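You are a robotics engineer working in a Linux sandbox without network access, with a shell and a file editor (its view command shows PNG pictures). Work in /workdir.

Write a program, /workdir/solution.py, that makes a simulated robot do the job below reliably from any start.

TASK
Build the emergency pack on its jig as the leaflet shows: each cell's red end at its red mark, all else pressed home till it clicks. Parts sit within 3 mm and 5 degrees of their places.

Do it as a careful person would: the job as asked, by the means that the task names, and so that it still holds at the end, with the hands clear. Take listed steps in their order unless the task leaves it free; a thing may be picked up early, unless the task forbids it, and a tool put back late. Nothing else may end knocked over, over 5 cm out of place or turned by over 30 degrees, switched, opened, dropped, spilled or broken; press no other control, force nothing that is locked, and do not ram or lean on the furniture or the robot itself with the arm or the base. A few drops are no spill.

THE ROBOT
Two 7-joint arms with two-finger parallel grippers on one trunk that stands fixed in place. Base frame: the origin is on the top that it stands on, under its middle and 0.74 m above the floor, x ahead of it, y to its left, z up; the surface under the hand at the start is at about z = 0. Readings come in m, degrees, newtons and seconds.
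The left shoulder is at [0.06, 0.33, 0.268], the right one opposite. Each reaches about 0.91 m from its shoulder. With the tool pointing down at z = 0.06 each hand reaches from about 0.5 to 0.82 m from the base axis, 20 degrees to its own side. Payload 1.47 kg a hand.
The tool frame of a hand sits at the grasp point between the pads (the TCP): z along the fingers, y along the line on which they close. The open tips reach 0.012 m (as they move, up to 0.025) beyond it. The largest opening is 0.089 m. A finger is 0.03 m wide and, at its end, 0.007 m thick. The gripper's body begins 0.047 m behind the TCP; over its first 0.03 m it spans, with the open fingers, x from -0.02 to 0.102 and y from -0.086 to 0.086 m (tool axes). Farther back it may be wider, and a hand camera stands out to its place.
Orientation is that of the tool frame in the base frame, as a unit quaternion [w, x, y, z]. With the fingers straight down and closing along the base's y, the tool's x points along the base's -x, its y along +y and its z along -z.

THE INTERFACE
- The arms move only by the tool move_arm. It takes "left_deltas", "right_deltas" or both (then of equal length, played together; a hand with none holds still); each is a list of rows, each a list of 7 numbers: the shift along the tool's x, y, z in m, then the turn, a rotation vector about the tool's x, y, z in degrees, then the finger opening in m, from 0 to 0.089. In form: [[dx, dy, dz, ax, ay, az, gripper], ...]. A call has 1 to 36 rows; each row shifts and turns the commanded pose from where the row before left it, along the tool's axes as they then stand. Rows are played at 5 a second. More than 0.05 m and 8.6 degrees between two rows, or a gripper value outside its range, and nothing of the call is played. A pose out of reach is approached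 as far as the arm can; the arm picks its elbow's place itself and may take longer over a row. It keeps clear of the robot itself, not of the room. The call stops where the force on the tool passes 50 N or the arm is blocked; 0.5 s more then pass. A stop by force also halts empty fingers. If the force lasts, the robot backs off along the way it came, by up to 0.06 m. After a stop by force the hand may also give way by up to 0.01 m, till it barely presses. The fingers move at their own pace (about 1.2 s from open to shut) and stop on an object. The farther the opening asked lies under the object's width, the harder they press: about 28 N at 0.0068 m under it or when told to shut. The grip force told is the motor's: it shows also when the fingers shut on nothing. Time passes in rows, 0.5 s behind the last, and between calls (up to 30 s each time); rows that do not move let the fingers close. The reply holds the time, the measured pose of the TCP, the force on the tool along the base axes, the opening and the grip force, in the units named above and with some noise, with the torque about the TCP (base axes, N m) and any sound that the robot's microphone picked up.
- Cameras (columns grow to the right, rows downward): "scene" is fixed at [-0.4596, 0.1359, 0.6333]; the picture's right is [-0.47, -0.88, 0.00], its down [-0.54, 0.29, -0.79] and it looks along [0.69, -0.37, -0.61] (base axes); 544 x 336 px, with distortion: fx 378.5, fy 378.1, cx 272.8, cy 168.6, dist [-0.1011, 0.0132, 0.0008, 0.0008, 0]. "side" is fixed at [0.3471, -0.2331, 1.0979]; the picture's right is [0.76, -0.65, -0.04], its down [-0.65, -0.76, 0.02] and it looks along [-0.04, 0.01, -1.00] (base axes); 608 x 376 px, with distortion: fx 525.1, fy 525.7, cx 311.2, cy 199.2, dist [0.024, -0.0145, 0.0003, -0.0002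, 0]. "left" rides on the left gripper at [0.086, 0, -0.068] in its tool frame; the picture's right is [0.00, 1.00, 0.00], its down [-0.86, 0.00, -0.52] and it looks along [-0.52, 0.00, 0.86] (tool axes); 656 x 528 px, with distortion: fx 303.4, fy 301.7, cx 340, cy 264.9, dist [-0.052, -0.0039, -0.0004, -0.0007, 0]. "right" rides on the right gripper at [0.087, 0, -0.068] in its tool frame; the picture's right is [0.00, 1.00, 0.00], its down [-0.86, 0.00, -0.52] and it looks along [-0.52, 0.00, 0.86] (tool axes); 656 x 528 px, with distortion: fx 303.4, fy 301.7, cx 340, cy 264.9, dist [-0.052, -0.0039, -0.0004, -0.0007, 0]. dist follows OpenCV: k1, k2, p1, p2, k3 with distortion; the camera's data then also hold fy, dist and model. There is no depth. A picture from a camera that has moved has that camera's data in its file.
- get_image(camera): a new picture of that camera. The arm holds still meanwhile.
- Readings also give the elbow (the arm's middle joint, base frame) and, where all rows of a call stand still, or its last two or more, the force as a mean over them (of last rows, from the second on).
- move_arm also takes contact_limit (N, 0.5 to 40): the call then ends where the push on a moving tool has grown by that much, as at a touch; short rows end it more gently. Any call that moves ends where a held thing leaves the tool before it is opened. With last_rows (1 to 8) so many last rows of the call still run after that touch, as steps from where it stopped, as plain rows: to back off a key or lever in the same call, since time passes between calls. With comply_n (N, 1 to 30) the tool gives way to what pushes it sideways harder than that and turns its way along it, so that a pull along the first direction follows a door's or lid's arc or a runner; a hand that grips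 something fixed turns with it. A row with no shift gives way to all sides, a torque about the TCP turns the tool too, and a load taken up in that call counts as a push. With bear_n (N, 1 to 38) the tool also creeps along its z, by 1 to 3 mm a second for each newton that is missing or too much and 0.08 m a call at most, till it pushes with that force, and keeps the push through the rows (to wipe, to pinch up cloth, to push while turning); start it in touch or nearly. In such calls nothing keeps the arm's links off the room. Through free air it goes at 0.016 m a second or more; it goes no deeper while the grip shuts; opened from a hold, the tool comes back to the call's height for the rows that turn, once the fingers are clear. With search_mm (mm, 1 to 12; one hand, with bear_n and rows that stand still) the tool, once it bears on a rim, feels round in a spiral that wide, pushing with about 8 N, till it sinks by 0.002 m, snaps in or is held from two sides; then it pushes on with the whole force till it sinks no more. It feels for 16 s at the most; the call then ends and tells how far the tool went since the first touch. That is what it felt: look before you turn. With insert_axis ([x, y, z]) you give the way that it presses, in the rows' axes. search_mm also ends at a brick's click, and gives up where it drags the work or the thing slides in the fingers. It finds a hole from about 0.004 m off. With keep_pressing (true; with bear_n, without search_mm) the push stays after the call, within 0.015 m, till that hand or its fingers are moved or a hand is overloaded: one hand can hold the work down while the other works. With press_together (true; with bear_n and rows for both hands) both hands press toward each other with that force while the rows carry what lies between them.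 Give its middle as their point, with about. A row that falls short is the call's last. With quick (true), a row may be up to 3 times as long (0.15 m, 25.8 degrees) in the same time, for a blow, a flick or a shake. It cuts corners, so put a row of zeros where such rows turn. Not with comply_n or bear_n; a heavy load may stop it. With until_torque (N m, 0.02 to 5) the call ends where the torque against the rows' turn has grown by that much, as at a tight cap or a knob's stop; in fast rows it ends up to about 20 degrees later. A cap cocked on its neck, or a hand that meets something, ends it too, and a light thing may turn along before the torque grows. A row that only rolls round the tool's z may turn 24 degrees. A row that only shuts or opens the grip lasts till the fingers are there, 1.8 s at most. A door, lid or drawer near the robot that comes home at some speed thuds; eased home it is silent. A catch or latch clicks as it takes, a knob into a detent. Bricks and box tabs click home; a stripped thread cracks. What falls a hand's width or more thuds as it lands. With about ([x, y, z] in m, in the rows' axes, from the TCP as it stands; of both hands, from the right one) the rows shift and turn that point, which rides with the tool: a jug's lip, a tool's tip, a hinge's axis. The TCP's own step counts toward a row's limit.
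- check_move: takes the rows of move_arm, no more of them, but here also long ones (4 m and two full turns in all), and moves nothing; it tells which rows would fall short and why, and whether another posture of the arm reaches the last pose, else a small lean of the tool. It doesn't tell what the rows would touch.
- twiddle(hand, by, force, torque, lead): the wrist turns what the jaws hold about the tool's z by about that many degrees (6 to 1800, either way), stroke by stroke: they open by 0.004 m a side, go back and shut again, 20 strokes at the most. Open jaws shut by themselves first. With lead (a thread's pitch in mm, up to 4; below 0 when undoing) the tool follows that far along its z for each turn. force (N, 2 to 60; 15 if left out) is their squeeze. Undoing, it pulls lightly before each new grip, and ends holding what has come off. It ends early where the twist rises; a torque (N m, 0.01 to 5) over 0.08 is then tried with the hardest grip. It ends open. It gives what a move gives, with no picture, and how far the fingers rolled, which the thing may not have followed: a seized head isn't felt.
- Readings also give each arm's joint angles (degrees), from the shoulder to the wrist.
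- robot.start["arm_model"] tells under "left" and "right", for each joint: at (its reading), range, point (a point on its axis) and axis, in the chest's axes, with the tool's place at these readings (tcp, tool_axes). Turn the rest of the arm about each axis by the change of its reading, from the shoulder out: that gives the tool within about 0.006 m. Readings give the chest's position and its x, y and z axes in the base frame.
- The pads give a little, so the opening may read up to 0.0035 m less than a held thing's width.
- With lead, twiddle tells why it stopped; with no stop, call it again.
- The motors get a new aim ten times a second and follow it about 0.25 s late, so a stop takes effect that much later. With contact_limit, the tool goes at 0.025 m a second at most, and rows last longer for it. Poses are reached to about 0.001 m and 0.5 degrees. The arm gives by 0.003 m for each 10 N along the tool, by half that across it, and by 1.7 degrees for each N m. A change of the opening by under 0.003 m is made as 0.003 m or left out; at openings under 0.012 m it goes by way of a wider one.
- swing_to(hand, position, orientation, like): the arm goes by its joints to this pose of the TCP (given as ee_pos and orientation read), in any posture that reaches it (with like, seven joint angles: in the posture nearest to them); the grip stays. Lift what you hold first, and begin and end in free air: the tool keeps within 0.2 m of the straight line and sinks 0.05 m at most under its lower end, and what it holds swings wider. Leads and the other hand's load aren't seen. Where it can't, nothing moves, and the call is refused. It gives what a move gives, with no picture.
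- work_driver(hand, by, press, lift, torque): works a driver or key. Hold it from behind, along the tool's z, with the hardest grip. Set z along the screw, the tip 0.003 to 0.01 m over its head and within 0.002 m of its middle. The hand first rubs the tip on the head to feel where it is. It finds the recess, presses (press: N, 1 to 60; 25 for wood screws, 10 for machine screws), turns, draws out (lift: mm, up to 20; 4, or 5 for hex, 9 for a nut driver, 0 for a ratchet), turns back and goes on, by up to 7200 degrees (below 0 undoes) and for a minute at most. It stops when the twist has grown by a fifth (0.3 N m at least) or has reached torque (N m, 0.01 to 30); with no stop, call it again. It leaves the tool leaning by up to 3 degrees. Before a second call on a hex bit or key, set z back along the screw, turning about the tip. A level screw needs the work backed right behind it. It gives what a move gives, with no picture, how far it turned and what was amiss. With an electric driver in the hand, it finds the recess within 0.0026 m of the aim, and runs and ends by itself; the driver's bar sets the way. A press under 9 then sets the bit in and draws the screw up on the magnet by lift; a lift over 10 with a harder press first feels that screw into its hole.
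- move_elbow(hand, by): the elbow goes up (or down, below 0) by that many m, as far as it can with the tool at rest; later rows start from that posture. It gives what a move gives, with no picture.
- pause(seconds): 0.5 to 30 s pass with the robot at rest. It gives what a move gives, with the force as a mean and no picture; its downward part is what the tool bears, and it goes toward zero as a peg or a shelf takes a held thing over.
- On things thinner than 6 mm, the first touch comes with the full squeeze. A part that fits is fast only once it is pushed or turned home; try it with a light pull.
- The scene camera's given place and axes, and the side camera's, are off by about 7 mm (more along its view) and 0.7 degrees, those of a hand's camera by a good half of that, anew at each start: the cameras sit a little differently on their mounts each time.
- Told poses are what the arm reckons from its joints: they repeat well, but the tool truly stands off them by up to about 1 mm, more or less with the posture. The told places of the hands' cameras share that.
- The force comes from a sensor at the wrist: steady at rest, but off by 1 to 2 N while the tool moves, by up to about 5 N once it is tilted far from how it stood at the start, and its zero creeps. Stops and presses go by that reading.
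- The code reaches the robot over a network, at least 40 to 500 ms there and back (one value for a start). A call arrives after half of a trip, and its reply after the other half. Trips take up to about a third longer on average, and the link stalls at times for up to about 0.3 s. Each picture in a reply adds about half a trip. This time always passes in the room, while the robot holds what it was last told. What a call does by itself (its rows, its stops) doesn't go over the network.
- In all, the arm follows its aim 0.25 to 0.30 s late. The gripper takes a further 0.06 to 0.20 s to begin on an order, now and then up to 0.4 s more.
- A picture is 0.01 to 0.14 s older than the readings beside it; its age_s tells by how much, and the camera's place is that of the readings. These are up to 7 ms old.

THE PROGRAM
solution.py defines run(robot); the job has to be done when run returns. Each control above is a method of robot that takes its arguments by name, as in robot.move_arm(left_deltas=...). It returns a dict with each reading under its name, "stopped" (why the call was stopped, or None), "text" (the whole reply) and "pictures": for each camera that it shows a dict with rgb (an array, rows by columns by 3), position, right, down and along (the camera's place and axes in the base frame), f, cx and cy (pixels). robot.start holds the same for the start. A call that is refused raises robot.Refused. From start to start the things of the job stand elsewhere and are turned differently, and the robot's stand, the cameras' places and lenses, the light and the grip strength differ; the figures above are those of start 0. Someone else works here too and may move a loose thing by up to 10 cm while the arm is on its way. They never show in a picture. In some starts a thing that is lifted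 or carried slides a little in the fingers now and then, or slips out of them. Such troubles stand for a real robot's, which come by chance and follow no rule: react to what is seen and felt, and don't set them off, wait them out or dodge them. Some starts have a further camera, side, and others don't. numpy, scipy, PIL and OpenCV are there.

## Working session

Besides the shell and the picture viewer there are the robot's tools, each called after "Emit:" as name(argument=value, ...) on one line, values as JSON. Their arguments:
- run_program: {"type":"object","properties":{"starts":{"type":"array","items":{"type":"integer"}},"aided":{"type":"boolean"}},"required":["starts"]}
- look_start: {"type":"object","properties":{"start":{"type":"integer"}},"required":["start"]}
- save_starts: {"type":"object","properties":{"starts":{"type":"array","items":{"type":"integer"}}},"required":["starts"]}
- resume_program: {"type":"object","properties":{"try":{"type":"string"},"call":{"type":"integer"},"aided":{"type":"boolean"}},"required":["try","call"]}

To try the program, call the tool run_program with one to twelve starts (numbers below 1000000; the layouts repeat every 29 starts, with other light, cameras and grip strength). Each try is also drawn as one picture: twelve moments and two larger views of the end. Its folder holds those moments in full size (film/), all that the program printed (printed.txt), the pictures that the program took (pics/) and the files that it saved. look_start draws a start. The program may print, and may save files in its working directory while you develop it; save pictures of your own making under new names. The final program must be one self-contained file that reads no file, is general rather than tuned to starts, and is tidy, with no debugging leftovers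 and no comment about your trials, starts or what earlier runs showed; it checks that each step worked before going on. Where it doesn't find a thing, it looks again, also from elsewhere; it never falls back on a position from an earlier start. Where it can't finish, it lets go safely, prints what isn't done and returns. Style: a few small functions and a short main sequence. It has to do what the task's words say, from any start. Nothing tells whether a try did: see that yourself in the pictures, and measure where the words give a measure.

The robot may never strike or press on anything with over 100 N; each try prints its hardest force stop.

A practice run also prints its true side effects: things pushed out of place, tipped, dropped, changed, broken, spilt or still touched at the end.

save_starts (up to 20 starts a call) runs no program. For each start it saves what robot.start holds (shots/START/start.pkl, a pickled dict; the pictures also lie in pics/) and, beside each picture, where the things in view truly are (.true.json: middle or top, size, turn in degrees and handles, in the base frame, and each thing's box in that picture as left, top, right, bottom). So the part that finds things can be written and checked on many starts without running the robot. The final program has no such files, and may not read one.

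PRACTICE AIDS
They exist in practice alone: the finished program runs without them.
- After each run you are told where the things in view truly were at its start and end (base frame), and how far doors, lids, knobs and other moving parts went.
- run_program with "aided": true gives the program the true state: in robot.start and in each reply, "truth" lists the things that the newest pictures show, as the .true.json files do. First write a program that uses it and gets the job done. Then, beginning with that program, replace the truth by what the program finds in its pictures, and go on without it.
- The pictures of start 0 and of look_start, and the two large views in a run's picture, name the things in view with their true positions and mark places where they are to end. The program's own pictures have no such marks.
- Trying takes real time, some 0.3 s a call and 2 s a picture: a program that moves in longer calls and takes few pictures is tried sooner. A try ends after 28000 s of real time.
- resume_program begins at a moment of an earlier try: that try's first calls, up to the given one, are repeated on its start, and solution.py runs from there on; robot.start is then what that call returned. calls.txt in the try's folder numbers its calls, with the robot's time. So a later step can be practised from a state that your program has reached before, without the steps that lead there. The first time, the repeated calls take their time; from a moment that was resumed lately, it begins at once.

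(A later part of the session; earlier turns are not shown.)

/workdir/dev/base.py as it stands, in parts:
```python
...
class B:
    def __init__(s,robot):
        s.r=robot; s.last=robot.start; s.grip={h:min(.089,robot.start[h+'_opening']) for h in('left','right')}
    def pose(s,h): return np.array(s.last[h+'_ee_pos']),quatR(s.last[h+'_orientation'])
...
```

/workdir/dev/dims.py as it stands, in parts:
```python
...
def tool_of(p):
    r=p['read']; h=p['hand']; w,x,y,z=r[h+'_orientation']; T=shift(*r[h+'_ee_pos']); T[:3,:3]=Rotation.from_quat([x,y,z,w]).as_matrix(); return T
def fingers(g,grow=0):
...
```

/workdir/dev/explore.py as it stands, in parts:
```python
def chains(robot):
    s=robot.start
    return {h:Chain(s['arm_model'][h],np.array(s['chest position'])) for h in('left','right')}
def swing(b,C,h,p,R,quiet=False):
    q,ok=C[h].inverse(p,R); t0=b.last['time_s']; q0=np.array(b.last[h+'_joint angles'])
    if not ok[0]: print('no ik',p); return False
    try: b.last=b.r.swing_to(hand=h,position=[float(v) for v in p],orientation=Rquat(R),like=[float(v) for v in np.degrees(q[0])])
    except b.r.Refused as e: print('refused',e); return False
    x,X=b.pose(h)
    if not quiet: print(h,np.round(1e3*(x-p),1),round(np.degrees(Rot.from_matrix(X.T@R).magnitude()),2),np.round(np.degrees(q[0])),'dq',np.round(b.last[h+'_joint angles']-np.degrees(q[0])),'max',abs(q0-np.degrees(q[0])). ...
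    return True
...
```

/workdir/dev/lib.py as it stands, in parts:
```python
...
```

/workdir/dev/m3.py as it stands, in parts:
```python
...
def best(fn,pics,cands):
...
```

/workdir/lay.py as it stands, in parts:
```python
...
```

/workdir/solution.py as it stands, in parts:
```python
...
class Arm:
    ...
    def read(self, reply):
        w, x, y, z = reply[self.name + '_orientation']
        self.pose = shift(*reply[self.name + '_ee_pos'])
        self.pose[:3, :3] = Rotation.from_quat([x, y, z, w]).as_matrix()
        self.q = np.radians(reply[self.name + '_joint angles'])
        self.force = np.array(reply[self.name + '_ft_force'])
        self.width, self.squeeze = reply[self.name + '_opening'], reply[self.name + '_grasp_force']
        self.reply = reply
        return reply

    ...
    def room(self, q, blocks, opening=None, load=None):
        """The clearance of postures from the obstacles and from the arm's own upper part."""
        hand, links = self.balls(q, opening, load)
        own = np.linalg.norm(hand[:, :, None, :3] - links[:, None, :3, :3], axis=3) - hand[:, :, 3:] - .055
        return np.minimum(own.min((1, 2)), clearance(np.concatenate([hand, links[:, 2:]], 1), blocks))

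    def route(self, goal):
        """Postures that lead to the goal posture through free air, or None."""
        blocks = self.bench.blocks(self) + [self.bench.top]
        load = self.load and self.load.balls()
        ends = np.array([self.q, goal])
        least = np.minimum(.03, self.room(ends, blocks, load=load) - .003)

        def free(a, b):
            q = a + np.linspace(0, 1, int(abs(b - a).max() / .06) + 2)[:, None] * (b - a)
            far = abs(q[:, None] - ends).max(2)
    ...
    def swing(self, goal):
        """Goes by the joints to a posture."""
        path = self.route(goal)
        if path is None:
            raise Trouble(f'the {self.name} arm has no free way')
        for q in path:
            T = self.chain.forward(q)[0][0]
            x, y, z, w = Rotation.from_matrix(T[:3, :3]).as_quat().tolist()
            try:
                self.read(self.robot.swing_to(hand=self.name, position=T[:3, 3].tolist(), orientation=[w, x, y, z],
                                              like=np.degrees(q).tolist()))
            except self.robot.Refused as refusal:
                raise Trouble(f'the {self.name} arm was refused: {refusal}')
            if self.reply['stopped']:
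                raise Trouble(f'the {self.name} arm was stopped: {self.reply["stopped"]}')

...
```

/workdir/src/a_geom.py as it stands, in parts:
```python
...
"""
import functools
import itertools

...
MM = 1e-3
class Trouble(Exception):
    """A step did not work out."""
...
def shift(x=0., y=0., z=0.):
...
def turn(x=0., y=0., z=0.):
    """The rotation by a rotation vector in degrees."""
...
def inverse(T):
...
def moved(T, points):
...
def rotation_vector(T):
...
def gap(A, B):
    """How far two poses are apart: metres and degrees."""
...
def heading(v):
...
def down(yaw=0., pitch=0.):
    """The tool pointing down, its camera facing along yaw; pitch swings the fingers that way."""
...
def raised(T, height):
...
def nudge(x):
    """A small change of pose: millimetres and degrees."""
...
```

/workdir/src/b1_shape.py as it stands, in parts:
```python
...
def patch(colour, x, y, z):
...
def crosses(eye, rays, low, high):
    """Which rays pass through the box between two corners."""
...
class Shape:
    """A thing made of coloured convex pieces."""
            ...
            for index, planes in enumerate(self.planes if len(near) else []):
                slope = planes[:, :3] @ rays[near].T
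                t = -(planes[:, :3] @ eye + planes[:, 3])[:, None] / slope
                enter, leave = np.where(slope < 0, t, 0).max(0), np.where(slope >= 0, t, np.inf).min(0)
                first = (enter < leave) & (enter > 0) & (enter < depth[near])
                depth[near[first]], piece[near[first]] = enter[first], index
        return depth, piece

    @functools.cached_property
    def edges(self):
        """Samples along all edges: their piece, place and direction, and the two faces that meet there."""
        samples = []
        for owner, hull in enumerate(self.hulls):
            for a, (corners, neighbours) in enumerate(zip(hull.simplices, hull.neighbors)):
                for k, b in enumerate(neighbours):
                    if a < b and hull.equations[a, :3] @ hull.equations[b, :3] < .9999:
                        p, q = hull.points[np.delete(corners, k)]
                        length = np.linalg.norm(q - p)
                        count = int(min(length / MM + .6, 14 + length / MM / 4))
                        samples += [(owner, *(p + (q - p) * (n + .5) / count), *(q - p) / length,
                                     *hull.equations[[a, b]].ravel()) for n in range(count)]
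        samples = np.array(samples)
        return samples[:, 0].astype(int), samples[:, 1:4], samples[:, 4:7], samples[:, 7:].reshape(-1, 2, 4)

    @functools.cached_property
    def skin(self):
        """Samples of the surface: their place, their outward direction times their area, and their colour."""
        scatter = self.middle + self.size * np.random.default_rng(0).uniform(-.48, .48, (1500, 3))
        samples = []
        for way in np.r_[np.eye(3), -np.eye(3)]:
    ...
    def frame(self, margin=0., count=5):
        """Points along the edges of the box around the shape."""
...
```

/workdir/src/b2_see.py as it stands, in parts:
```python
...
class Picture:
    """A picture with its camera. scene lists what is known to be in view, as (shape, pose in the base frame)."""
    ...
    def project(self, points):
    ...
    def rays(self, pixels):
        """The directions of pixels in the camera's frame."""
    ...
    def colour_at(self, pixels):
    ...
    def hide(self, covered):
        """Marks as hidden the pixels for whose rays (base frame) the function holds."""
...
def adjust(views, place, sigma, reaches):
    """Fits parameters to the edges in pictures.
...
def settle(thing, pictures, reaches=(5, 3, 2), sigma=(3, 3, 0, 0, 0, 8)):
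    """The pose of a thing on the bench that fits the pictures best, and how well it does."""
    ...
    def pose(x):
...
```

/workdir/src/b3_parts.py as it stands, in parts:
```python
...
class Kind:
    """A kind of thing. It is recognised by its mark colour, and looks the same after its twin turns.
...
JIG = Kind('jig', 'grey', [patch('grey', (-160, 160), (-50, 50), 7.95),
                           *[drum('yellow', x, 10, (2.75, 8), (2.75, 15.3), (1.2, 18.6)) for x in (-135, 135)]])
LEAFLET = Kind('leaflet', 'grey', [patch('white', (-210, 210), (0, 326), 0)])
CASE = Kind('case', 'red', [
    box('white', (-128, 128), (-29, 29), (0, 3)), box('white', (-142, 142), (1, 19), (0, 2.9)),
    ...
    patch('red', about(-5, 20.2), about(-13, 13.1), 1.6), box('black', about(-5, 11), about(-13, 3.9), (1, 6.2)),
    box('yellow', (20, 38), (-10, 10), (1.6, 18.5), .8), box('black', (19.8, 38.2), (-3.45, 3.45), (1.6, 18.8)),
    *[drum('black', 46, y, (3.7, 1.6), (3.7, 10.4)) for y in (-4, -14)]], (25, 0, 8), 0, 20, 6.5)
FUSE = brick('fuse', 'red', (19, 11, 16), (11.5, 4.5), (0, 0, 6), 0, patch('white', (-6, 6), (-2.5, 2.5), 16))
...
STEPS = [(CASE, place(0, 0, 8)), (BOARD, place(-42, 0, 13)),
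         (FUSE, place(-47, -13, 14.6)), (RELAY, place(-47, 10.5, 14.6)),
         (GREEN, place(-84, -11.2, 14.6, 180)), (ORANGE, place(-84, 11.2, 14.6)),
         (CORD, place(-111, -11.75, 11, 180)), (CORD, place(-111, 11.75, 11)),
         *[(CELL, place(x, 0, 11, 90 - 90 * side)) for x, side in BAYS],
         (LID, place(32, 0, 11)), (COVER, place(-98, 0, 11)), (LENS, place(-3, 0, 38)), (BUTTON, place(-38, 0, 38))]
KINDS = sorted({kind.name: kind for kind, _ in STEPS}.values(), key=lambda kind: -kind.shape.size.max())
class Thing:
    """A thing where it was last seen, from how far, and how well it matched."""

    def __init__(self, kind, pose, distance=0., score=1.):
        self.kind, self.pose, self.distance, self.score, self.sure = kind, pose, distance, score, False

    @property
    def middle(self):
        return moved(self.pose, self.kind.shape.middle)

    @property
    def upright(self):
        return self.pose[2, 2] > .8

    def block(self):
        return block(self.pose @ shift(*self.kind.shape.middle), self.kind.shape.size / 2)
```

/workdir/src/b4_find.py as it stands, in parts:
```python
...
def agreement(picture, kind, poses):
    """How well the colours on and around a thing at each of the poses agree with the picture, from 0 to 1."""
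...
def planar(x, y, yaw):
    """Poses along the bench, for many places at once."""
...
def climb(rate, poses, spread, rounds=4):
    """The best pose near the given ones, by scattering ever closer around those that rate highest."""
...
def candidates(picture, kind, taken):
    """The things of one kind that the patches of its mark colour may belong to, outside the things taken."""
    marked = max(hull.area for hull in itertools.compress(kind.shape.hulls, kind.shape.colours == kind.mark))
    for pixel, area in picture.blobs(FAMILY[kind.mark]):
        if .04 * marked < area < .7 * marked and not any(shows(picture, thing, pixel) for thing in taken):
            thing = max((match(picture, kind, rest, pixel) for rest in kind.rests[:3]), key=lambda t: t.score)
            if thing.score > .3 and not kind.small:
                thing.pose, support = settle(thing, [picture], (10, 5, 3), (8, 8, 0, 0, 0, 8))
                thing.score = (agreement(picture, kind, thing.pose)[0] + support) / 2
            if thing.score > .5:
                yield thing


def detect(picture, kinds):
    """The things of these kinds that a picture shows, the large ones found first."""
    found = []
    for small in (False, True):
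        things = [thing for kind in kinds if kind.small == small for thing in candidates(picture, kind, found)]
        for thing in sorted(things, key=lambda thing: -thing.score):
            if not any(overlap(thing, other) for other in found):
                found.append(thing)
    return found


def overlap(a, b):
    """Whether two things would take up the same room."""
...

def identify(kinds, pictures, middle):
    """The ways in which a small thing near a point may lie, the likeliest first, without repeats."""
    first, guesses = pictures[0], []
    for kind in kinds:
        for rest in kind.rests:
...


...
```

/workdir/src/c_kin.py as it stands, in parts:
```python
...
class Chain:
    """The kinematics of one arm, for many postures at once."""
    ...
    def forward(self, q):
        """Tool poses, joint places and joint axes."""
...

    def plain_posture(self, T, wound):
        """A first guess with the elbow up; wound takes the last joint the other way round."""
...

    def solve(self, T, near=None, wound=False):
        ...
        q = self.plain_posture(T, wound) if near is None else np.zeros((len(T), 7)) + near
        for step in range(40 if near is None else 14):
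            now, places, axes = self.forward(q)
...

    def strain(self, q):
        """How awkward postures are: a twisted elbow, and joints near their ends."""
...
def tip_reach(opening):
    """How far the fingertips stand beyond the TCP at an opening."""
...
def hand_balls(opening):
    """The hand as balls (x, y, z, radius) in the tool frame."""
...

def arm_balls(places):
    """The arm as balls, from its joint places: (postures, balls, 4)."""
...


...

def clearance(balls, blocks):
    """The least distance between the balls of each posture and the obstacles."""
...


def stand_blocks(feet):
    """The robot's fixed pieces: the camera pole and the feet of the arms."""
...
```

View /workdir/view/a.png

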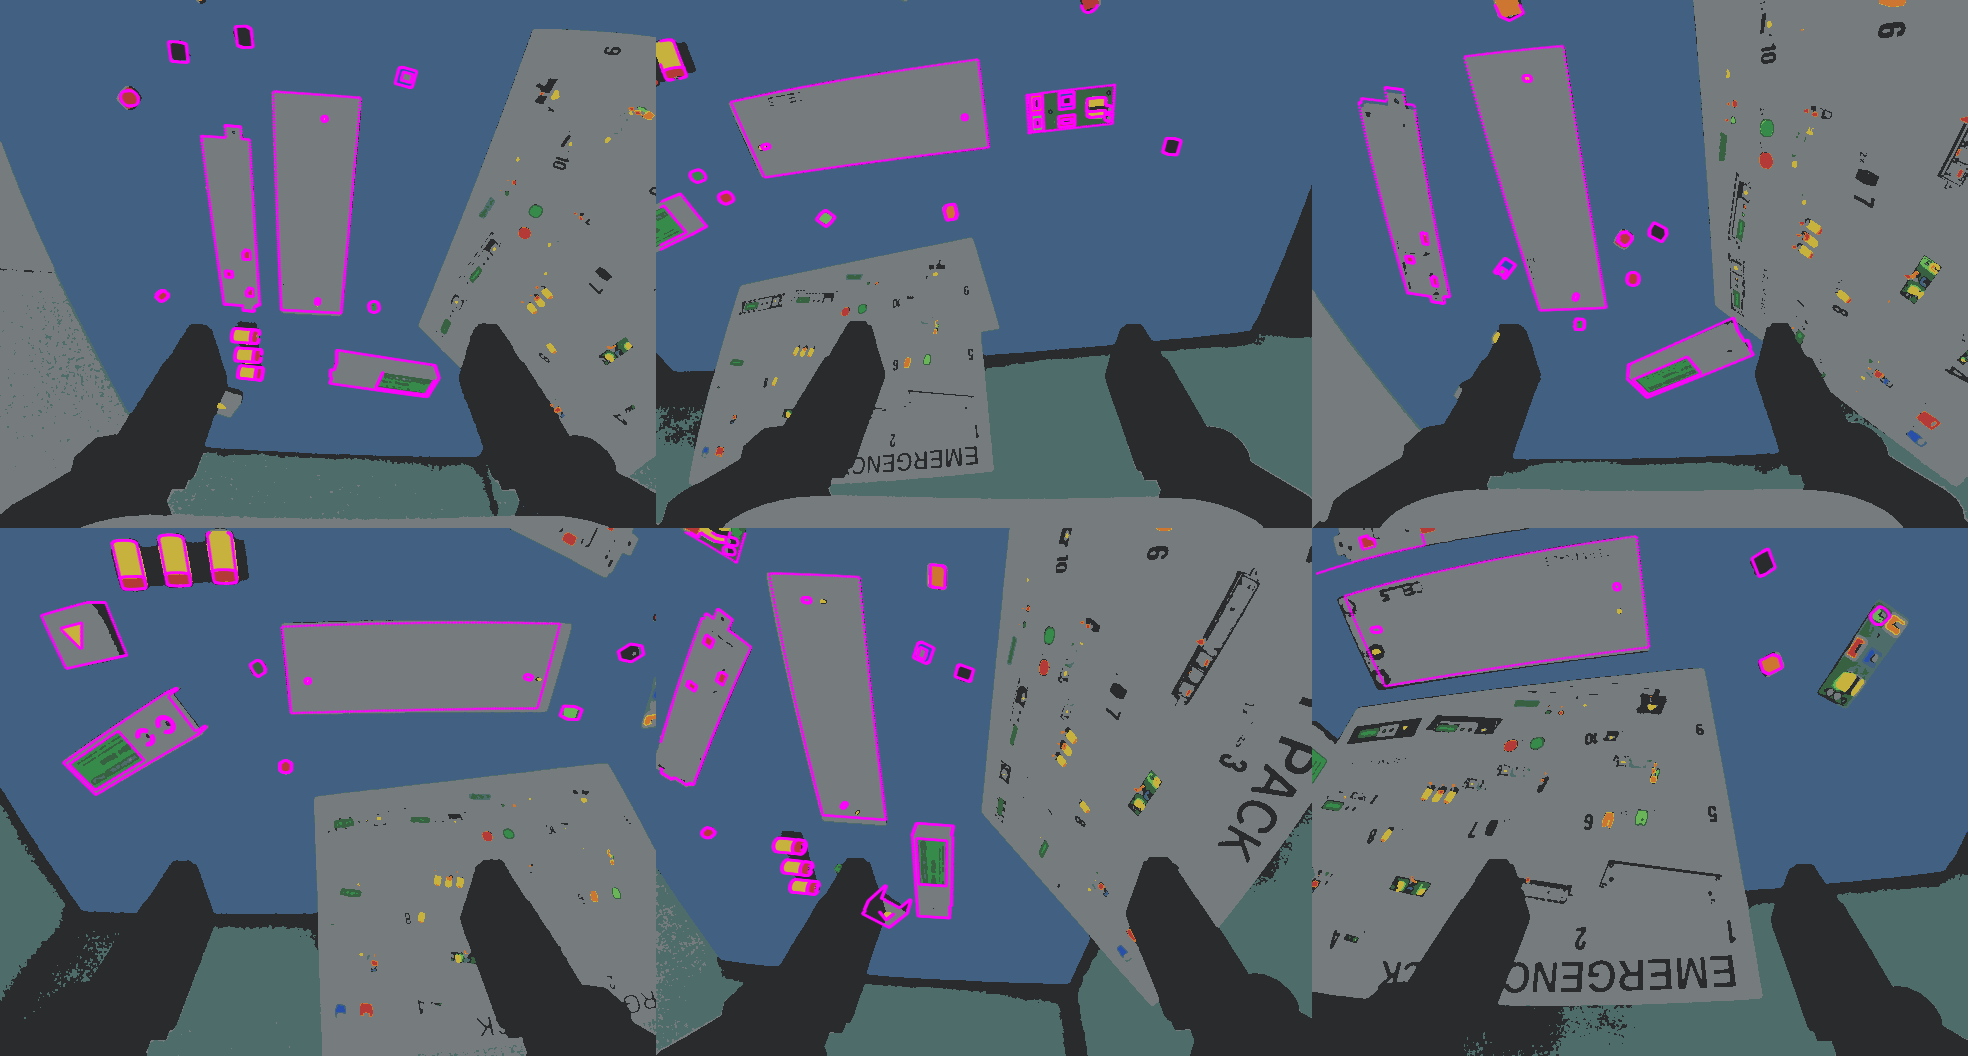

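```bash
cd /workdir && python3 - <<'E'
p='src/b3_parts.py'; s=open(p).read()
s=s.replace("""    box('yellow', (20, 38), (-10, 10), (1.6, 18.5), .8), box('black', (19.8, 38.2), (-3.45, 3.45), (1.6, 18.8)),
""","""    *[box('yellow', (20, 38), (2.5 * side, 10 * side), (1.6, 18.5), .8) for side in (-1, 1)],
    box('black', (19.8, 38.2), (-3.45, 3.45), (1.6, 18.8)),
""")
s=s.replace("LEAFLET = Kind('leaflet', 'grey', [patch('white', (-210, 210), (0, 326), 0)])","LEAFLET = Kind('leaflet', 'grey', [patch('white', (-210, 210), (0, 326), 0)])\nLEAN = turn(x=54)")
open(p,'w').write(s)
p='src/b4_find.py'; s=open(p).read()
s=s.replace("(10, 5, 3), (8, 8, 0, 0, 0, 8))","(16, 8, 4, 2), (8, 8, 0, 0, 0, 8))")
open(p,'w').write(s)
p='src/c_kin.py'; s=open(p).read()
a=s.index("    def plain_posture"); b=s.index("        for step in range(40")
s=s[:a]+'''    def plain_posture(self, T):
        """A first guess for each pose, with the elbow up."""
        azimuth = np.arctan2(*(T[:, :2, 3] - .25 * T[:, :2, 2] - self.foot).T[::-1])
        roll = (np.arctan2(-T[:, 0, 1], T[:, 1, 1]) - azimuth) % (2 * np.pi) - np.pi
        q = np.tile(np.radians([0, 10, 0, 120, 0, 50, 0]), (len(T), 1))
        q[:, 0], q[:, 6] = self.sense * azimuth, -self.sense * roll
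        return q

    def solve(self, T, near=None):
        """Joint angles for the poses T, and which of them are reached."""
        T = np.reshape(T, (-1, 4, 4))
        q = self.plain_posture(T) if near is None else np.zeros((len(T), 7)) + near
'''+s[b:]
s=s.replace('''def arm_balls''','''@functools.cache
def hand_shape(millimetres):
    """The hand as its camera sees it: the pads exactly, the rest generously."""
    half, tip = millimetres / 2, tip_reach(millimetres * MM) / MM
    pad = [(x * side, half + y, tip - z) for side in (-1, 1) for y in (0, 6.5) for x, z in ((13, 0), (15, 2), (15, 39))]
    links = [(x * side, y, z) for side in (-1, 1) for x, y, z in (
        (9, half + 5, tip - 6), (9, half + 13, tip - 6), (17, half + 1, tip - 36), (17, half + 24, tip - 36),
        (17, half - 8, tip - 55), (22, 0, -50), (22, 62 + .72 * half, -45))]
    return Shape(box('hidden', (-30, 34), (-70, 70), (-130, -44)),
                 *[(colour, np.multiply(points, (1, side, 1))) for colour, points in (('black', pad), ('hidden', links))
                   for side in (-1, 1)])


def arm_balls''')
s=s.replace('''def stand_blocks(feet):''','''def blocked(eye, rays, blocks):
    """Which unit rays from a point meet an obstacle."""
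    met = np.zeros(len(rays), bool)
    for into, half, rounding in blocks:
        start = moved(into, eye)
        if half.any():
            met |= crosses(start, rays @ into[:3, :3].T, -half - rounding, half + rounding)
        else:
            met |= -rays @ start > np.sqrt(max(start @ start - rounding ** 2, 0))
    return met


def stand_blocks(feet):''')
open(p,'w').write(s.rstrip()+'\n\n\n')
E
cat > src/d_arm.py <<'E'
# ---------------------------------------------------------------- the arms

OPEN = .089


class Arm:
    """One arm with its gripper and camera. While it holds a thing, held is that thing's pose in the tool frame."""

    def __init__(self, robot, name, bench):
        self.robot, self.name, self.bench = robot, name, bench
        self.chain = Chain(robot.start['arm_model'][name], np.array(robot.start['chest position']))
        self.opening, self.load, self.held, self.rest, self.correction = OPEN, None, None, None, np.eye(4)
        self.read(robot.start)
        self.mount = inverse(self.pose) @ Picture(robot.start['pictures'][name]).told

    def read(self, reply):
        w, x, y, z = reply[self.name + '_orientation']
        self.pose = shift(*reply[self.name + '_ee_pos'])
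        self.pose[:3, :3] = Rotation.from_quat([x, y, z, w]).as_matrix()
        self.q = np.radians(reply[self.name + '_joint angles'])
        self.force, self.width = np.array(reply[self.name + '_ft_force']), reply[self.name + '_opening']
        return reply

    @property
    def other(self):
        return next(arm for arm in self.bench.arms if arm is not self)

    def picture(self):
        picture = Picture(self.robot.get_image(camera=self.name)['pictures'][self.name], self.correction)
        self.pose = picture.told @ inverse(self.mount)
        self.bench.dress(picture, self)
        log_picture(self, picture)  #dev
        return picture

    def balls(self, q, opening, points=np.zeros((0, 3))):
        """The hand, with further points in its frame, and the links as balls in the base frame, for each posture."""
        T, places, _ = self.chain.forward(q)
        hand = np.r_[hand_balls(opening), np.c_[points, np.zeros(len(points))]]
        centres = hand[:, :3] @ T[:, :3, :3].transpose(0, 2, 1) + T[:, None, :3, 3]
        hand = np.concatenate([centres, np.broadcast_to(hand[:, 3:], centres.shape[:2] + (1,))], 2)
        return hand, arm_balls(places)

    def blocks(self, q):
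        """The arm in a posture as obstacles."""
        balls = np.concatenate(self.balls(q, self.opening), 1)[0]
        return [block(shift(*ball[:3]), (0, 0, 0), ball[3] + .01) for ball in balls if ball[3] > .014]

    def room(self, q, blocks, opening, points=np.zeros((0, 3))):
        """The clearance of postures from the obstacles and from the arm's own upper part."""
        hand, links = self.balls(q, opening, points)
        own = np.linalg.norm(hand[:, :, None, :3] - links[:, None, :3, :3], axis=3) - hand[:, :, 3:] - .055
        return np.minimum(own.min((1, 2)), clearance(np.concatenate([hand, links[:, 2:]], 1), blocks))

    def costs(self, poses, opening, things, margin=0.):
        """Postures for tool poses and how awkward each is: infinitely so, if out of reach or too near anything."""
        q, ok = self.chain.solve(poses)
        cost = np.full(len(q), np.inf)
        if ok.any():
            fixed = self.room(q[ok], self.bench.fixed + self.other.blocks(self.other.rest), opening)
            near = self.room(q[ok], [TOP] + [thing.block() for thing in things], opening)
            tight = np.maximum(0, 1 - fixed / .04) + .3 * np.maximum(0, 1 - near / .006)
            cost[ok] = np.where((fixed > .008) & (near > margin), self.chain.strain(q[ok]) + tight, np.inf)
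        return q, cost

    def stations(self, ends):
        """Lists of postures by way of which a swing may go, the plainest first."""
        yield []
        poses = self.chain.forward(ends)[0]
        for rise in (.04, .1, .2):
            q, ok = self.chain.solve([raised(T, np.clip(rise + .07 - T[2, 3], 0, rise)) for T in poses], ends)
            if ok.all():
                yield from ([q[0]], [q[1]], [q[0], q[1]])
        random = np.random.default_rng(0)
        for spread in np.linspace(0, 1, 60):
            shoulder, elbow = np.radians([-15, 125]) + spread * random.uniform(-.6, .6, 2)
            q = ends * [1, 0, 0, 0, 0, 0, 1] + [0, shoulder, 0, elbow, 0, np.pi - elbow - shoulder, 0]
            q[:, 0] = np.clip(ends[:, 0] + ends[:, 2] + spread * random.uniform(-.7, .7, 2), -3, 3)
            middle = q[0] + random.uniform(.2, .8) * (q[1] - q[0])
            wind = [np.r_[middle[:6], end[6]] for end in ends]
            for via in ([q[0]], [q[1]], [middle], [q[0], q[1]], wind, [q[0], *wind, q[1]]):
                yield via
                if ok.all():
                    yield [lifted[0], *via, lifted[1]]

    def route(self, goal):
        """Postures that lead to the goal posture through free air, or None."""
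        blocks = [TOP, *self.bench.fixed, *self.other.blocks(self.other.q), *[t.block() for t in self.bench.things]]
        points = moved(self.held, self.load.kind.shape.frame(count=7)) if self.load else np.zeros((0, 3))
        ends = np.array([self.q, goal])
        least = self.room(ends, blocks, self.opening, points) - .003

        @functools.cache
        def free(a, b):
            q = a + np.linspace(0, 1, int(abs(np.subtract(b, a)).max() / .07) + 2)[:, None] * np.subtract(b, a)
            wanted = np.minimum(.025, (least + .015 * abs(q[:, None] - ends).max(2)).min(1))
            return (self.room(q, blocks, self.opening, points) > wanted).all()

        for via in self.stations(ends):
            path = [tuple(q) for q in (self.q, *via, goal)]
            if all(free(a, b) for a, b in zip(path, path[1:])):
                return np.array(path[1:])
        return None

    def swing(self, goal):
        """Goes by the joints to a posture, once the other arm is out of the way."""
        if goal is not self.rest:
            self.other.park()
        path = self.route(goal)
        if path is None:
            raise Trouble(f'the {self.name} arm has no free way')
        for station in path:
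            for q in np.linspace(self.q, station, int(abs(station - self.q)[0] / 1.1) + 2)[1:]:
                if abs(q - self.q).max() > .002:
                    self.swing_once(q)

    def swing_once(self, q):
        T = self.chain.forward(q)[0][0]
        x, y, z, w = Rotation.from_matrix(T[:3, :3]).as_quat().tolist()
        try:
            reply = self.read(self.robot.swing_to(hand=self.name, position=T[:3, 3].tolist(), orientation=[w, x, y, z],
                                                  like=np.degrees(q).tolist()))
        except self.robot.Refused as refusal:
            raise Trouble(f'the {self.name} arm was refused: {refusal}')
        log_swing(self, q, reply)  #dev
        if reply['stopped']:
            raise Trouble(f'the {self.name} arm was stopped: {reply["stopped"]}')

    def park(self):
        if abs(self.q - self.rest).max() > .3:
            self.swing(self.rest)

    def play(self, rows, **options):
        reply = self.read(self.robot.move_arm(**{self.name + '_deltas': rows}, **options))
        log_move(self, rows, options, reply)  #dev
        return reply

    def line(self, goal, step=.015, **options):
        """Goes straight to a pose, in rows of about this length."""
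        far, angle = gap(self.pose, goal)
        count = min(36, int(max(far / step, angle / 4)) + 1)
        twist = rotation_vector(inverse(self.pose) @ goal) / count
        way = (goal[:3, 3] - self.pose[:3, 3]) / count
        return self.play([[*((self.pose @ turn(*twist * i))[:3, :3].T @ way).tolist(), *twist.tolist(), self.opening]
                          for i in range(count)], **options)

    def rise(self, height, **options):
        return self.line(raised(self.pose, height), **options)

    def stay(self, rows=1, **options):
        return self.play([[0, 0, 0, 0, 0, 0, self.opening]] * rows, **options)

    def grip(self, opening):
        if opening != self.opening:
            self.opening = float(opening)
            self.stay()


E
python3 - <<'E'
p='/workdir/src/d_arm.py'; s=open(p).read()
s=s.replace("""        for rise in (.04, .1, .2):
            q, ok = self.chain.solve([raised(T, np.clip(rise + .07 - T[2, 3], 0, rise)) for T in poses], ends)
            if ok.all():
                yield from ([q[0]], [q[1]], [q[0], q[1]])
""","""        lifted = ends
        for rise in (.04, .1, .2):
            q, ok = self.chain.solve([raised(T, np.clip(rise + .1 - T[2, 3], 0, rise)) for T in poses], ends)
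            q = np.where(ok[:, None], q, lifted)
            lifted = q if rise < .2 else lifted
            yield from ([q[0]], [q[1]], [q[0], q[1]])
""").replace("""                yield via
                if ok.all():
                    yield [lifted[0], *via, lifted[1]]
""","""                yield from (via, [lifted[0], *via, lifted[1]])
""")
open(p,'w').write(s)
p='/workdir/src/c_kin.py'; s=open(p).read()
s=s.replace("def clearance(balls","TOP = block(shift(z=-1), (5, 5, 1))\n\n\ndef clearance(balls")
open(p,'w').write(s)
E
cat > src/e_bench.py <<'E'
# ---------------------------------------------------------------- the bench

BENCH = np.array([.64, .43])  # half sizes; the jig is in the middle, partitions stand beyond its +x and +y
SQUARE = .01


def viewpoints(target, distance, pitches):
    """Tool poses all round a target that have it in the free middle of the hand camera's picture."""
    aim = np.array([.0865, 0, -.068]) + distance * np.array([-.36, 0, .93])
    return np.array([shift(*target) @ down(yaw, pitch) @ shift(*-aim) for yaw in range(0, 360, 20) for pitch in pitches])


class Bench:
    """What is known of the bench: the jig, the leaflet, the parts, and which squares have been seen, and seen bare."""

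    def __init__(self, robot):
        self.robot, self.arms = robot, [Arm(robot, name, self) for name in ('left', 'right')]
        self.stand = stand_blocks([arm.chain.foot for arm in self.arms])
        self.jig = self.leaflet = None
        self.loose, self.seated = [], []
        self.grid = np.stack(np.meshgrid(*[np.arange(SQUARE / 2 - half, half, SQUARE) for half in BENCH], [0]), -1)[:, :, 0]
        self.seen, self.bare = np.zeros((2, *self.grid.shape[:2]), bool)

    @property
    def things(self):
        return [self.jig, *self.seated, *self.loose]

    @property
    def squares(self):
        return moved(self.jig.pose, self.grid)

    @property
    def tall(self):
        """What stands up from the bench: the robot's stand and the leaflet with its prop."""
        if self.leaflet is None:
            return self.stand
        sheet, foot = self.leaflet.pose, self.leaflet.pose @ inverse(LEAN)
        return self.stand + [block(sheet @ shift(0, .163, -.035), (.21, .163, .035), .008),
                             block(foot @ shift(0, .165, .09), (.21, .03, .09), .008)]

    @property
    def fixed(self):
        return self.tall + [block(self.jig.pose @ shift(x=BENCH[0] + 1), (1, 5, 5), .02),
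                            block(self.jig.pose @ shift(y=BENCH[1] + 1), (5, 1, 5), .02)]

    def dress(self, picture, taker=None):
        """Tells a picture what is in view, and hides the robot, the leaflet and the room in it."""
        hand = taker and (hand_shape(round(taker.width / MM)), taker.pose)
        blocks = [*self.tall]
        for arm in self.arms:
            links = arm.balls(arm.q, arm.opening)[1][0]
            blocks += [block(shift(*b[:3]), (0, 0, 0), b[3]) for b in links] if arm is taker else arm.blocks(arm.q)

        def covered(rays):
            mask = blocked(picture.eye, rays, blocks) | (rays[:, 2] > -.1)
            if hand:
                mask |= hand[0].hit(shift(*-picture.eye) @ hand[1], rays)[1] >= 0
            if self.leaflet:
                ground = picture.eye - rays * picture.eye[2] / np.minimum(rays[:, 2:], -.1)
                mask |= (abs(moved(inverse(self.jig.pose), ground)[:, :2]) > BENCH - .01).any(1)
            return mask

        picture.hide(covered)
        picture.scene = [hand] if hand else []
        if self.leaflet:
            picture.scene += [(thing.kind.shape, thing.pose) for thing in (self.leaflet, self.jig, *self.seated)]

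    def find_jig(self):
        """Finds the jig, and the leaflet behind it, which tells the jig's ends apart."""
        shots = self.robot.start['pictures']
        for attempt in range(5):
            pictures = [Picture(data) for data in shots.values()]
            for name, picture in zip(shots, pictures):
                self.dress(picture, next((arm for arm in self.arms if arm.name == name), None))
            jigs = [jig for picture in pictures for jig in candidates(picture, JIG, []) if jig.score > .6]
            if jigs:
                self.jig = max(jigs, key=lambda jig: jig.score - .2 * jig.distance)
                if self.find_leaflet(pictures):
                    return
            for arm in self.arms:
                arm.line(raised(arm.pose, .02) @ turn(z=-35 * np.sign(arm.q[6]) * arm.chain.sense), contact_limit=8)
            shots = {name: self.robot.get_image(camera=name)['pictures'][name] for name in shots}
        raise Trouble('the jig and the leaflet were not found')

    def find_leaflet(self, pictures):
        def rate(poses):
            return np.mean([agreement(picture, LEAFLET, poses @ LEAN) for picture in pictures], 0)

        behind = planar(*np.meshgrid(np.arange(-.2, .21, .025), np.arange(.05, .28, .02), (-8, 0, 8)))
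        sides = [self.jig.pose, self.jig.pose @ turn(z=180)]
        (pose, score), side = max(((climb(rate, side @ behind, .02), side) for side in sides), key=lambda s: s[0][1])
        log('leaflet', score, [round(climb(rate, side @ behind, .02)[1], 2) for side in sides])  #dev
        if score > .3:
            self.jig.pose, self.leaflet = side, Thing(LEAFLET, pose @ LEAN)
        return self.leaflet is not None

    def make_room(self):
        """Gives each arm a folded posture, turned away from the work, in which it waits."""
        for arm in self.arms:
            q = np.tile(np.radians([0, -12, 0, 132, 0, 60, 0]), (23, 1))
            q[:, 0] = np.radians(np.arange(-165, 166, 15))
            hands = arm.chain.forward(q)[0][:, :2, 3]
            away = [np.linalg.norm(hands - point, axis=1) for point in (self.jig.pose[:2, 3], arm.other.chain.foot)]
            room = np.minimum(arm.room(q, self.fixed, OPEN), .05)
            arm.rest = q[np.argmax(30 * room + away[0] + away[1] - .1 * abs(q[:, 0]))]

    def look(self, target, distance, arms=None, pitches=(25, 0, -20), wish=lambda sights: 0):
        """Takes a hand camera to where it sees the target; wish is the cost of each direction from the target."""
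        poses = np.concatenate([viewpoints(target, distance * farther, pitches) for farther in (1, 1.35)])
        sights = poses[:, :3, :3] @ self.arms[0].mount[:3, 3] + poses[:, :3, 3] - target
        lines = target + sights[:, None] * np.linspace(.1, 1, 10)[:, None]
        hidden = clearance(np.concatenate([lines, 0 * lines[..., :1]], 2), self.tall) < 0
        lengths = np.linalg.norm(sights, axis=1)
        options = []
        for arm in arms or self.arms:
            q, cost = arm.costs(poses, OPEN, self.things, .01)
            cost += wish(sights / lengths[:, None]) + 3 * (lengths / distance - 1) + 9 * hidden
            cost += .12 * abs(q - arm.q).max(1) + .4 * (abs(arm.other.q - arm.other.rest).max() > .3)
            options += [(c, arm, posture) for c, posture in zip(cost, q) if c < 9]
        for _, arm, posture in sorted(options, key=lambda option: option[0])[:4]:
            arm.other.park()
            if arm.route(posture) is not None:
                arm.grip(OPEN)
                arm.swing(posture)
                return arm, arm.picture()
        raise Trouble('no camera can get a view of the place')

    def calibrate(self, arm):
        """Finds how the hand camera sits on its mount, and the jig's exact place, from views all round the jig."""
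        pictures = []
        for way, pitch in ((0, 10), (90, -10), (180, 10), (270, 20)):
            side = self.jig.pose[:3, :3] @ turn(z=way)[:3, 0]
            pictures.append(self.look(self.jig.middle, .21, [arm], (pitch, 0), lambda sights: -4 * sights @ side + 2)[1])
            if len(pictures) == 1:
                self.jig.pose = settle(self.jig, pictures, (30, 20, 10, 4), (20, 20, 0, 0, 0, 4))[0]
        x, support = adjust([(picture, JIG.shape) for picture in pictures],
                            lambda x: [inverse(p.told @ nudge(x[6:])) @ self.jig.pose @ nudge(x) for p in pictures],
                            (5, 5, 0, 0, 0, 2, 4, 4, 4, .6, .6, .6), (16, 10, 5, 3, 2))
        log('calibrated', arm.name, x, support)  #dev
        if support < .4:
            raise Trouble(f'the {arm.name} camera could not be checked against the jig')
        arm.correction, self.jig.pose = nudge(x[6:]), self.jig.pose @ nudge(x)
        for picture in pictures:
            picture.camera = picture.told @ arm.correction
            self.update(picture)

    def update(self, picture):
        """Takes in the loose parts that a picture shows, and forgets those that it shows to be gone."""
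        squares = self.squares
        colours = picture.colour_at(picture.project(squares))
        near = np.linalg.norm(squares - picture.eye, axis=2) < .5
        self.seen |= near & (colours != CODE['hidden'])
        self.bare |= near & (colours == CODE['bench'])
        for thing in list(self.loose):
            colours = picture.colour_at(picture.project(moved(thing.pose, thing.kind.shape.skin[0])))
            if np.mean(colours == CODE['bench']) > .7 and np.linalg.norm(thing.middle - picture.eye) < .4:
                self.loose.remove(thing)
        wanted = [kind for kind in KINDS if any(kind is step[0] for step in STEPS[len(self.seated):])]
        for thing in detect(picture, wanted, [self.jig, *self.seated]):
            rivals = [other for other in self.loose if overlap(thing, other)]
            if all(thing.merit > other.merit for other in rivals):
                self.loose = [other for other in self.loose if other not in rivals] + [thing]
        log_things(self)  #dev

    def explore(self, near):
        """Looks at a stretch of the bench near a point that has not been seen yet, if there is one."""
        squares = self.squares
        feet = np.min([np.linalg.norm(squares[..., :2] - arm.chain.foot, axis=2) for arm in self.arms], 0)
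        under = clearance(np.c_[squares.reshape(-1, 3), np.zeros(feet.size)][:, None], self.tall).reshape(feet.shape)
        unseen = ~self.seen & (feet < .9) & (under > .015) & (abs(self.grid[..., :2]) < BENCH - .02).all(2)
        worth = cv2.blur(unseen.astype(float), (21, 21)) * unseen
        if worth.max() < .02:
            return False
        target = squares[np.unravel_index(np.argmax(worth * np.exp(-np.linalg.norm(squares - near, axis=2) / .15)), feet.shape)]
        self.seen |= np.linalg.norm(squares - target, axis=2) < .04
        with contextlib.suppress(Trouble):
            self.update(self.look(target, .3, pitches=(10, -5, -20))[1])
        return True

    def suspects(self, kind):
        """The loose things that may be of a kind, the likeliest first; small ones are easily mistaken from afar."""
        return sorted((thing for thing in self.loose if thing.kind is kind or kind.small and thing.kind.small
                       and not thing.sure and FAMILY[thing.kind.mark] == FAMILY[kind.mark]),
                      key=lambda thing: -thing.score - (thing.kind is kind) - thing.sure)

    def survey(self):
        """Looks over the bench until there is something for each step."""
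        for _ in range(10):
            alikes = [(kind.small and FAMILY[kind.mark]) or kind.name for kind, _ in STEPS]
            found = [(t.kind.small and FAMILY[t.kind.mark]) or t.kind.name for t in self.loose if t.score > .65]
            if all(found.count(key) >= alikes.count(key) for key in alikes) or not self.explore(self.jig.middle):
                return

    def examine(self, thing):
        """Looks closely at a thing until it is clear what it is and how it lies; None if it is not there."""
        picture = self.look(thing.middle, .09 + .4 * thing.kind.shape.size.max(), pitches=(25, 5, -20),
                            wish=lambda sights: thing.kind.small * 5 * np.maximum(0, sights[:, 2] - .7))[1]
        self.loose.remove(thing)
        self.update(picture)
        near = [other for other in self.suspects(thing.kind) if np.linalg.norm(other.middle - thing.middle) < .02]
        if not near:
            return None
        thing, pictures = near[0], [picture]
        if thing.kind.small:
            kinds = {kind for kind, _ in STEPS[len(self.seated):] if kind.small and FAMILY[kind.mark] == FAMILY[thing.kind.mark]}
            while True:
                best, second, *_ = guesses = identify(kinds, pictures, thing.middle)
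                log_guesses(guesses)  #dev
                if best.score > second.score + .15 or len(pictures) == 3:
                    break
                pictures.append(self.look(best.middle, .1, wish=lambda sights: 3 - 4 * np.max(
                    [-sights @ guess.pose[:3, 2] for guess in (best, second)], 0))[1])
            thing.kind, thing.pose = best.kind, best.pose
        thing.sure = True
        return thing

    def find(self, kind):
        """A loose part of a kind, freshly examined."""
        last, rounds = self.jig.middle, 0
        for _ in range(40):
            suspects = self.suspects(kind)
            if suspects:
                last, thing = suspects[0].middle, self.examine(suspects[0])
                if thing and thing.kind is kind:
                    return thing
            elif not rounds or not self.explore(last):
                if rounds == 2:
                    break
                self.seen[:], rounds = False, rounds + 1
        raise Trouble(f'no {kind.name} was found')


E
python3 - <<'E'
p='/workdir/src/b4_find.py'; s=open(p).read()
s=s.replace('''def detect(picture, kinds):
    """The things of these kinds that a picture shows, the large ones found first."""
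    found = []
    for small in (False, True):
        things = [thing for kind in kinds if kind.small == small for thing in candidates(picture, kind, found)]
        for thing in sorted(things, key=lambda thing: -thing.score):
            if not any(overlap(thing, other) for other in found):
                found.append(thing)
    return found
''','''def detect(picture, kinds, known):
    """The things of these kinds that a picture shows beside the known ones; the large ones are found first."""
    found = list(known)
    for small in (False, True):
        things = [thing for kind in kinds if kind.small == small for thing in candidates(picture, kind, found)]
        for thing in sorted(things, key=lambda thing: -thing.score):
            if not any(overlap(thing, other) for other in found):
                found.append(thing)
    return found[len(known):]
''')
open(p,'w').write(s)
p='/workdir/src/b3_parts.py'; s=open(p).read()
s=s.replace('''    def block(self):''','''    @property
    def merit(self):
        return self.score - self.distance + .3 * self.sure + .3 * (not self.kind.small)

    def block(self):''')
open(p,'w').write(s)
p='/workdir/src/a_geom.py'; s=open(p).read().replace('import functools\n','import contextlib\nimport functools\n'); open(p,'w').write(s)
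E
cat > dev/nolog.py <<'E'
def log(*a): print(*[np.round(v,2) if isinstance(v,(float,np.ndarray)) else v for v in a])
def log_picture(*a): pass
def log_swing(*a): pass
def log_move(*a): pass
def log_things(*a): pass
def log_guesses(*a): pass
E
echo "exec(open('/workdir/dev/nolog.py').read())
class Fake:
    class Refused(Exception): pass
    def __init__(s,i): s.start=pickle.load(open(f'/workdir/shots/{i}/start.pkl','rb'))
def true_jig(i):
    cells=[t for t in lay.truth(i) if 'cell' in t['name']]
    return shift(*np.mean([t['centre'] for t in cells],0)[:2])@turn(z=cells[0]['yaw'])@shift(-.255,.11)
def true_leaflet(i):
    t=[t for t in lay.truth(i) if 'leaf' in t['name']][0]
    return shift(*t['centre'][:2])@turn(z=t['yaw'])@shift(y=-.0965)" >> dev/lib.py
cat > /tmp/v.py <<'E'
import sys; sys.path.insert(0,'dev')
from lib import *
ims=[]
for i in range(40):
    B=Bench(Fake(i)); t=time.time()
    try: B.find_jig()
    except AttributeError: print(i,'FAIL',B.jig and B.jig.score); continue
    D=inverse(true_jig(i))@B.jig.pose; E=inverse(true_leaflet(i))@B.leaflet.pose
    B.make_room()
    print(i,round(time.time()-t,1),'jig',round(B.jig.score,2),round(B.jig.distance,2),(D[:2,3]*1e3).round(),round(heading(D[:,0]),1),'leaf',(E[:2,3]*1e3).round(),round(heading(E[:,0]),1),[round(np.degrees(a.rest[0])) for a in B.arms],[a.route(a.rest) is not None for a in B.arms])
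print(B.arms[0].chain.forward(B.arms[0].rest)[0].round(2),B.arms[0].chain.forward(B.arms[0].rest)[1].round(2))
E
python3 /tmp/v.py | paste - - | head -60
```

```text
leaflet 0.55 [np.float64(0.38), np.float64(0.55)]	0 0.9 jig 0.82 0.38 [-0.  2.] 0.4 leaf [ 58. -23.] 9.8 [-135, -105] [False, True]
leaflet 0.6 [np.float64(0.6), np.float64(0.35)]	1 0.7 jig 0.88 0.43 [-4. -5.] -0.2 leaf [64. -8.] 2.8 [-90, -165] [True, False]
leaflet 0.61 [np.float64(0.61), np.float64(0.37)]	2 0.8 jig 0.89 0.3 [-3.  6.] 0.4 leaf [ 18. -11.] 3.1 [-90, -150] [True, False]
leaflet 0.56 [np.float64(0.56), np.float64(0.35)]	3 0.7 jig 0.89 1.02 [10.  2.] 0.4 leaf [  5. -12.] -0.6 [-105, 165] [True, False]
leaflet 0.61 [np.float64(0.61), np.float64(0.35)]	4 0.6 jig 0.89 0.46 [-1. -1.] -0.6 leaf [-17. -27.] -7.2 [-105, -165] [True, False]
leaflet 0.63 [np.float64(0.34), np.float64(0.63)]	5 0.7 jig 0.72 0.38 [-2. -3.] 0.1 leaf [-58. -22.] 3.5 [-90, 0] [True, True]
leaflet 0.76 [np.float64(0.76), np.float64(0.37)]	6 0.8 jig 0.9 1.08 [8. 1.] 0.3 leaf [  5. -14.] 3.3 [-90, -165] [True, False]
leaflet 0.59 [np.float64(0.59), np.float64(0.36)]	7 0.6 jig 0.8 0.44 [-6. -0.] 0.2 leaf [20. -4.] -0.1 [-90, -165] [True, False]
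leaflet 0.6 [np.float64(0.6), np.float64(0.37)]	8 0.8 jig 0.79 1.0 [ 2. 12.] 0.3 leaf [28. -7.] 2.4 [-90, -150] [True, False]
leaflet 0.52 [np.float64(0.52), np.float64(0.4)]	9 0.7 jig 0.87 0.43 [-8.  0.] -0.0 leaf [ 57. -33.] 11.4 [165, -105] [False, True]
leaflet 0.64 [np.float64(0.64), np.float64(0.35)]	10 0.7 jig 0.9 0.98 [ 1. -1.] -0.1 leaf [  2. -19.] 5.3 [-105, 165] [True, False]
leaflet 0.47 [np.float64(0.47), np.float64(0.36)]	11 0.7 jig 0.82 0.4 [ 1. -4.] -0.3 leaf [ 38. -35.] 12.2 [-120, -105] [False, True]
leaflet 0.6 [np.float64(0.6), np.float64(0.38)]	12 0.6 jig 0.83 1.22 [-7. -3.] 0.3 leaf [ 24. -15.] 2.8 [-90, 0] [True, True]
leaflet 0.62 [np.float64(0.62), np.float64(0.36)]	13 0.7 jig 0.77 0.94 [-18.   2.] -0.5 leaf [ 11. -29.] 8.3 [-90, -165] [True, False]
leaflet 0.6 [np.float64(0.6), np.float64(0.37)]	14 0.8 jig 0.81 1.19 [-4. -6.] 1.1 leaf [-107.  -13.] 2.2 [-105, 0] [True, True]
leaflet 0.6 [np.float64(0.6), np.float64(0.38)]	15 0.9 jig 0.84 0.42 [-9.  5.] 0.1 leaf [42.  3.] -1.5 [-105, 0] [True, True]
leaflet 0.6 [np.float64(0.6), np.float64(0.36)]	16 0.9 jig 0.87 0.38 [1. 8.] -0.4 leaf [33. -8.] 4.6 [-90, -150] [True, False]
leaflet 0.61 [np.float64(0.61), np.float64(0.37)]	17 0.9 jig 0.96 0.4 [4. 5.] -0.3 leaf [ 17. -17.] 3.1 [-90, -135] [True, True]
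leaflet 0.6 [np.float64(0.37), np.float64(0.6)]	18 0.8 jig 0.76 0.42 [-1. -4.] -0.0 leaf [43. -4.] -1.1 [-90, -135] [True, True]
leaflet 0.6 [np.float64(0.6), np.float64(0.39)]	19 0.8 jig 0.9 0.4 [ 3. -0.] 0.6 leaf [-11. -25.] 0.5 [-90, -150] [True, False]
leaflet 0.57 [np.float64(0.57), np.float64(0.35)]	20 0.7 jig 0.7 0.35 [ 6. -8.] -0.0 leaf [-13. -11.] -1.8 [-120, -105] [False, True]
leaflet 0.48 [np.float64(0.48), np.float64(0.39)]	21 0.8 jig 0.97 0.39 [-3. -7.] 1.0 leaf [-1. -2.] -2.2 [165, -105] [False, True]
leaflet 0.62 [np.float64(0.62), np.float64(0.38)]	22 0.9 jig 0.73 0.37 [4. 6.] -0.6 leaf [-12.  -4.] 0.3 [-90, -150] [True, False]
leaflet 0.61 [np.float64(0.61), np.float64(0.42)]	23 0.9 jig 0.91 0.42 [-3.  2.] 0.1 leaf [ 31. -13.] 3.8 [-90, -150] [True, False]
leaflet 0.54 [np.float64(0.54), np.float64(0.36)]	24 0.9 jig 0.8 0.39 [-10.  -3.] -0.2 leaf [-112.  -14.] 3.8 [-135, -105] [False, True]
leaflet 0.62 [np.float64(0.62), np.float64(0.36)]	25 0.7 jig 0.88 0.42 [ 4. -0.] -0.2 leaf [ 41. -10.] 3.0 [-105, 0] [True, True]
leaflet 0.56 [np.float64(0.56), np.float64(0.34)]	26 0.7 jig 0.87 0.45 [-1. -4.] 0.3 leaf [ 17. -19.] 8.1 [-105, -165] [True, False]
leaflet 0.63 [np.float64(0.4), np.float64(0.63)]	27 0.9 jig 0.72 0.4 [-3. -0.] 0.3 leaf [ 11. -17.] 6.1 [-105, -165] [True, False]
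leaflet 0.48 [np.float64(0.48), np.float64(0.35)]	28 0.8 jig 0.9 1.32 [11. -1.] 0.5 leaf [85. -8.] 7.7 [165, -105] [False, True]
leaflet 0.52 [np.float64(0.52), np.float64(0.38)]	29 0.8 jig 0.91 0.39 [-2. -2.] 0.5 leaf [  3. -11.] 2.3 [-135, -105] [False, True]
leaflet 0.66 [np.float64(0.66), np.float64(0.4)]	30 0.9 jig 0.88 0.44 [-3. -3.] -0.2 leaf [ 15. -14.] 4.8 [-90, -165] [True, False]
leaflet 0.61 [np.float64(0.61), np.float64(0.38)]	31 0.8 jig 0.82 0.94 [9. 3.] 0.9 leaf [53. -9.] 5.2 [-90, -150] [True, False]
leaflet 0.6 [np.float64(0.6), np.float64(0.34)]	32 0.7 jig 0.9 0.49 [-5.  2.] 0.5 leaf [-40. -31.] -10.4 [-105, 165] [True, False]
leaflet 0.59 [np.float64(0.59), np.float64(0.35)]	33 0.8 jig 0.72 0.34 [-4.  3.] -0.4 leaf [-74. -37.] -7.2 [-105, -165] [True, False]
leaflet 0.57 [np.float64(0.57), np.float64(0.36)]	34 0.6 jig 0.87 1.09 [16.  6.] 0.5 leaf [  5. -17.] 2.7 [-90, 0] [True, True]
leaflet 0.61 [np.float64(0.36), np.float64(0.61)]	35 0.7 jig 0.75 0.36 [-9.  1.] 0.3 leaf [33. -4.] 4.1 [-90, -165] [True, False]
leaflet 0.61 [np.float64(0.35), np.float64(0.61)]	36 0.7 jig 0.75 0.4 [-6. -2.] 0.1 leaf [25. -5.] -0.7 [-90, -165] [True, False]
leaflet 0.64 [np.float64(0.64), np.float64(0.35)]	37 0.9 jig 0.79 0.96 [ 1. -3.] 0.6 leaf [ 28. -10.] 0.7 [-90, -150] [True, False]
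leaflet 0.55 [np.float64(0.55), np.float64(0.39)]	38 0.8 jig 0.71 0.51 [-13.  15.] -0.3 leaf [ 58. -17.] 9.9 [165, -105] [False, True]
leaflet 0.58 [np.float64(0.58), np.float64(0.39)]	39 0.6 jig 0.82 0.38 [-3. -1.] 0.4 leaf [36. -1.] 1.4 [-105, 165] [True, False]
[[[-0.26  0.97 -0.   -0.04]	  [ 0.97  0.26  0.    0.72]
  [ 0.   -0.   -1.    0.21]	  [ 0.    0.    0.    1.  ]]] [[[ 0.06  0.33  0.27]
  [ 0.06  0.33  0.27]	  [ 0.08  0.27  0.55]
  [ 0.06  0.32  0.57]	  [-0.02  0.64  0.46]
  [-0.02  0.64  0.46]	  [-0.04  0.72  0.36]]]
```

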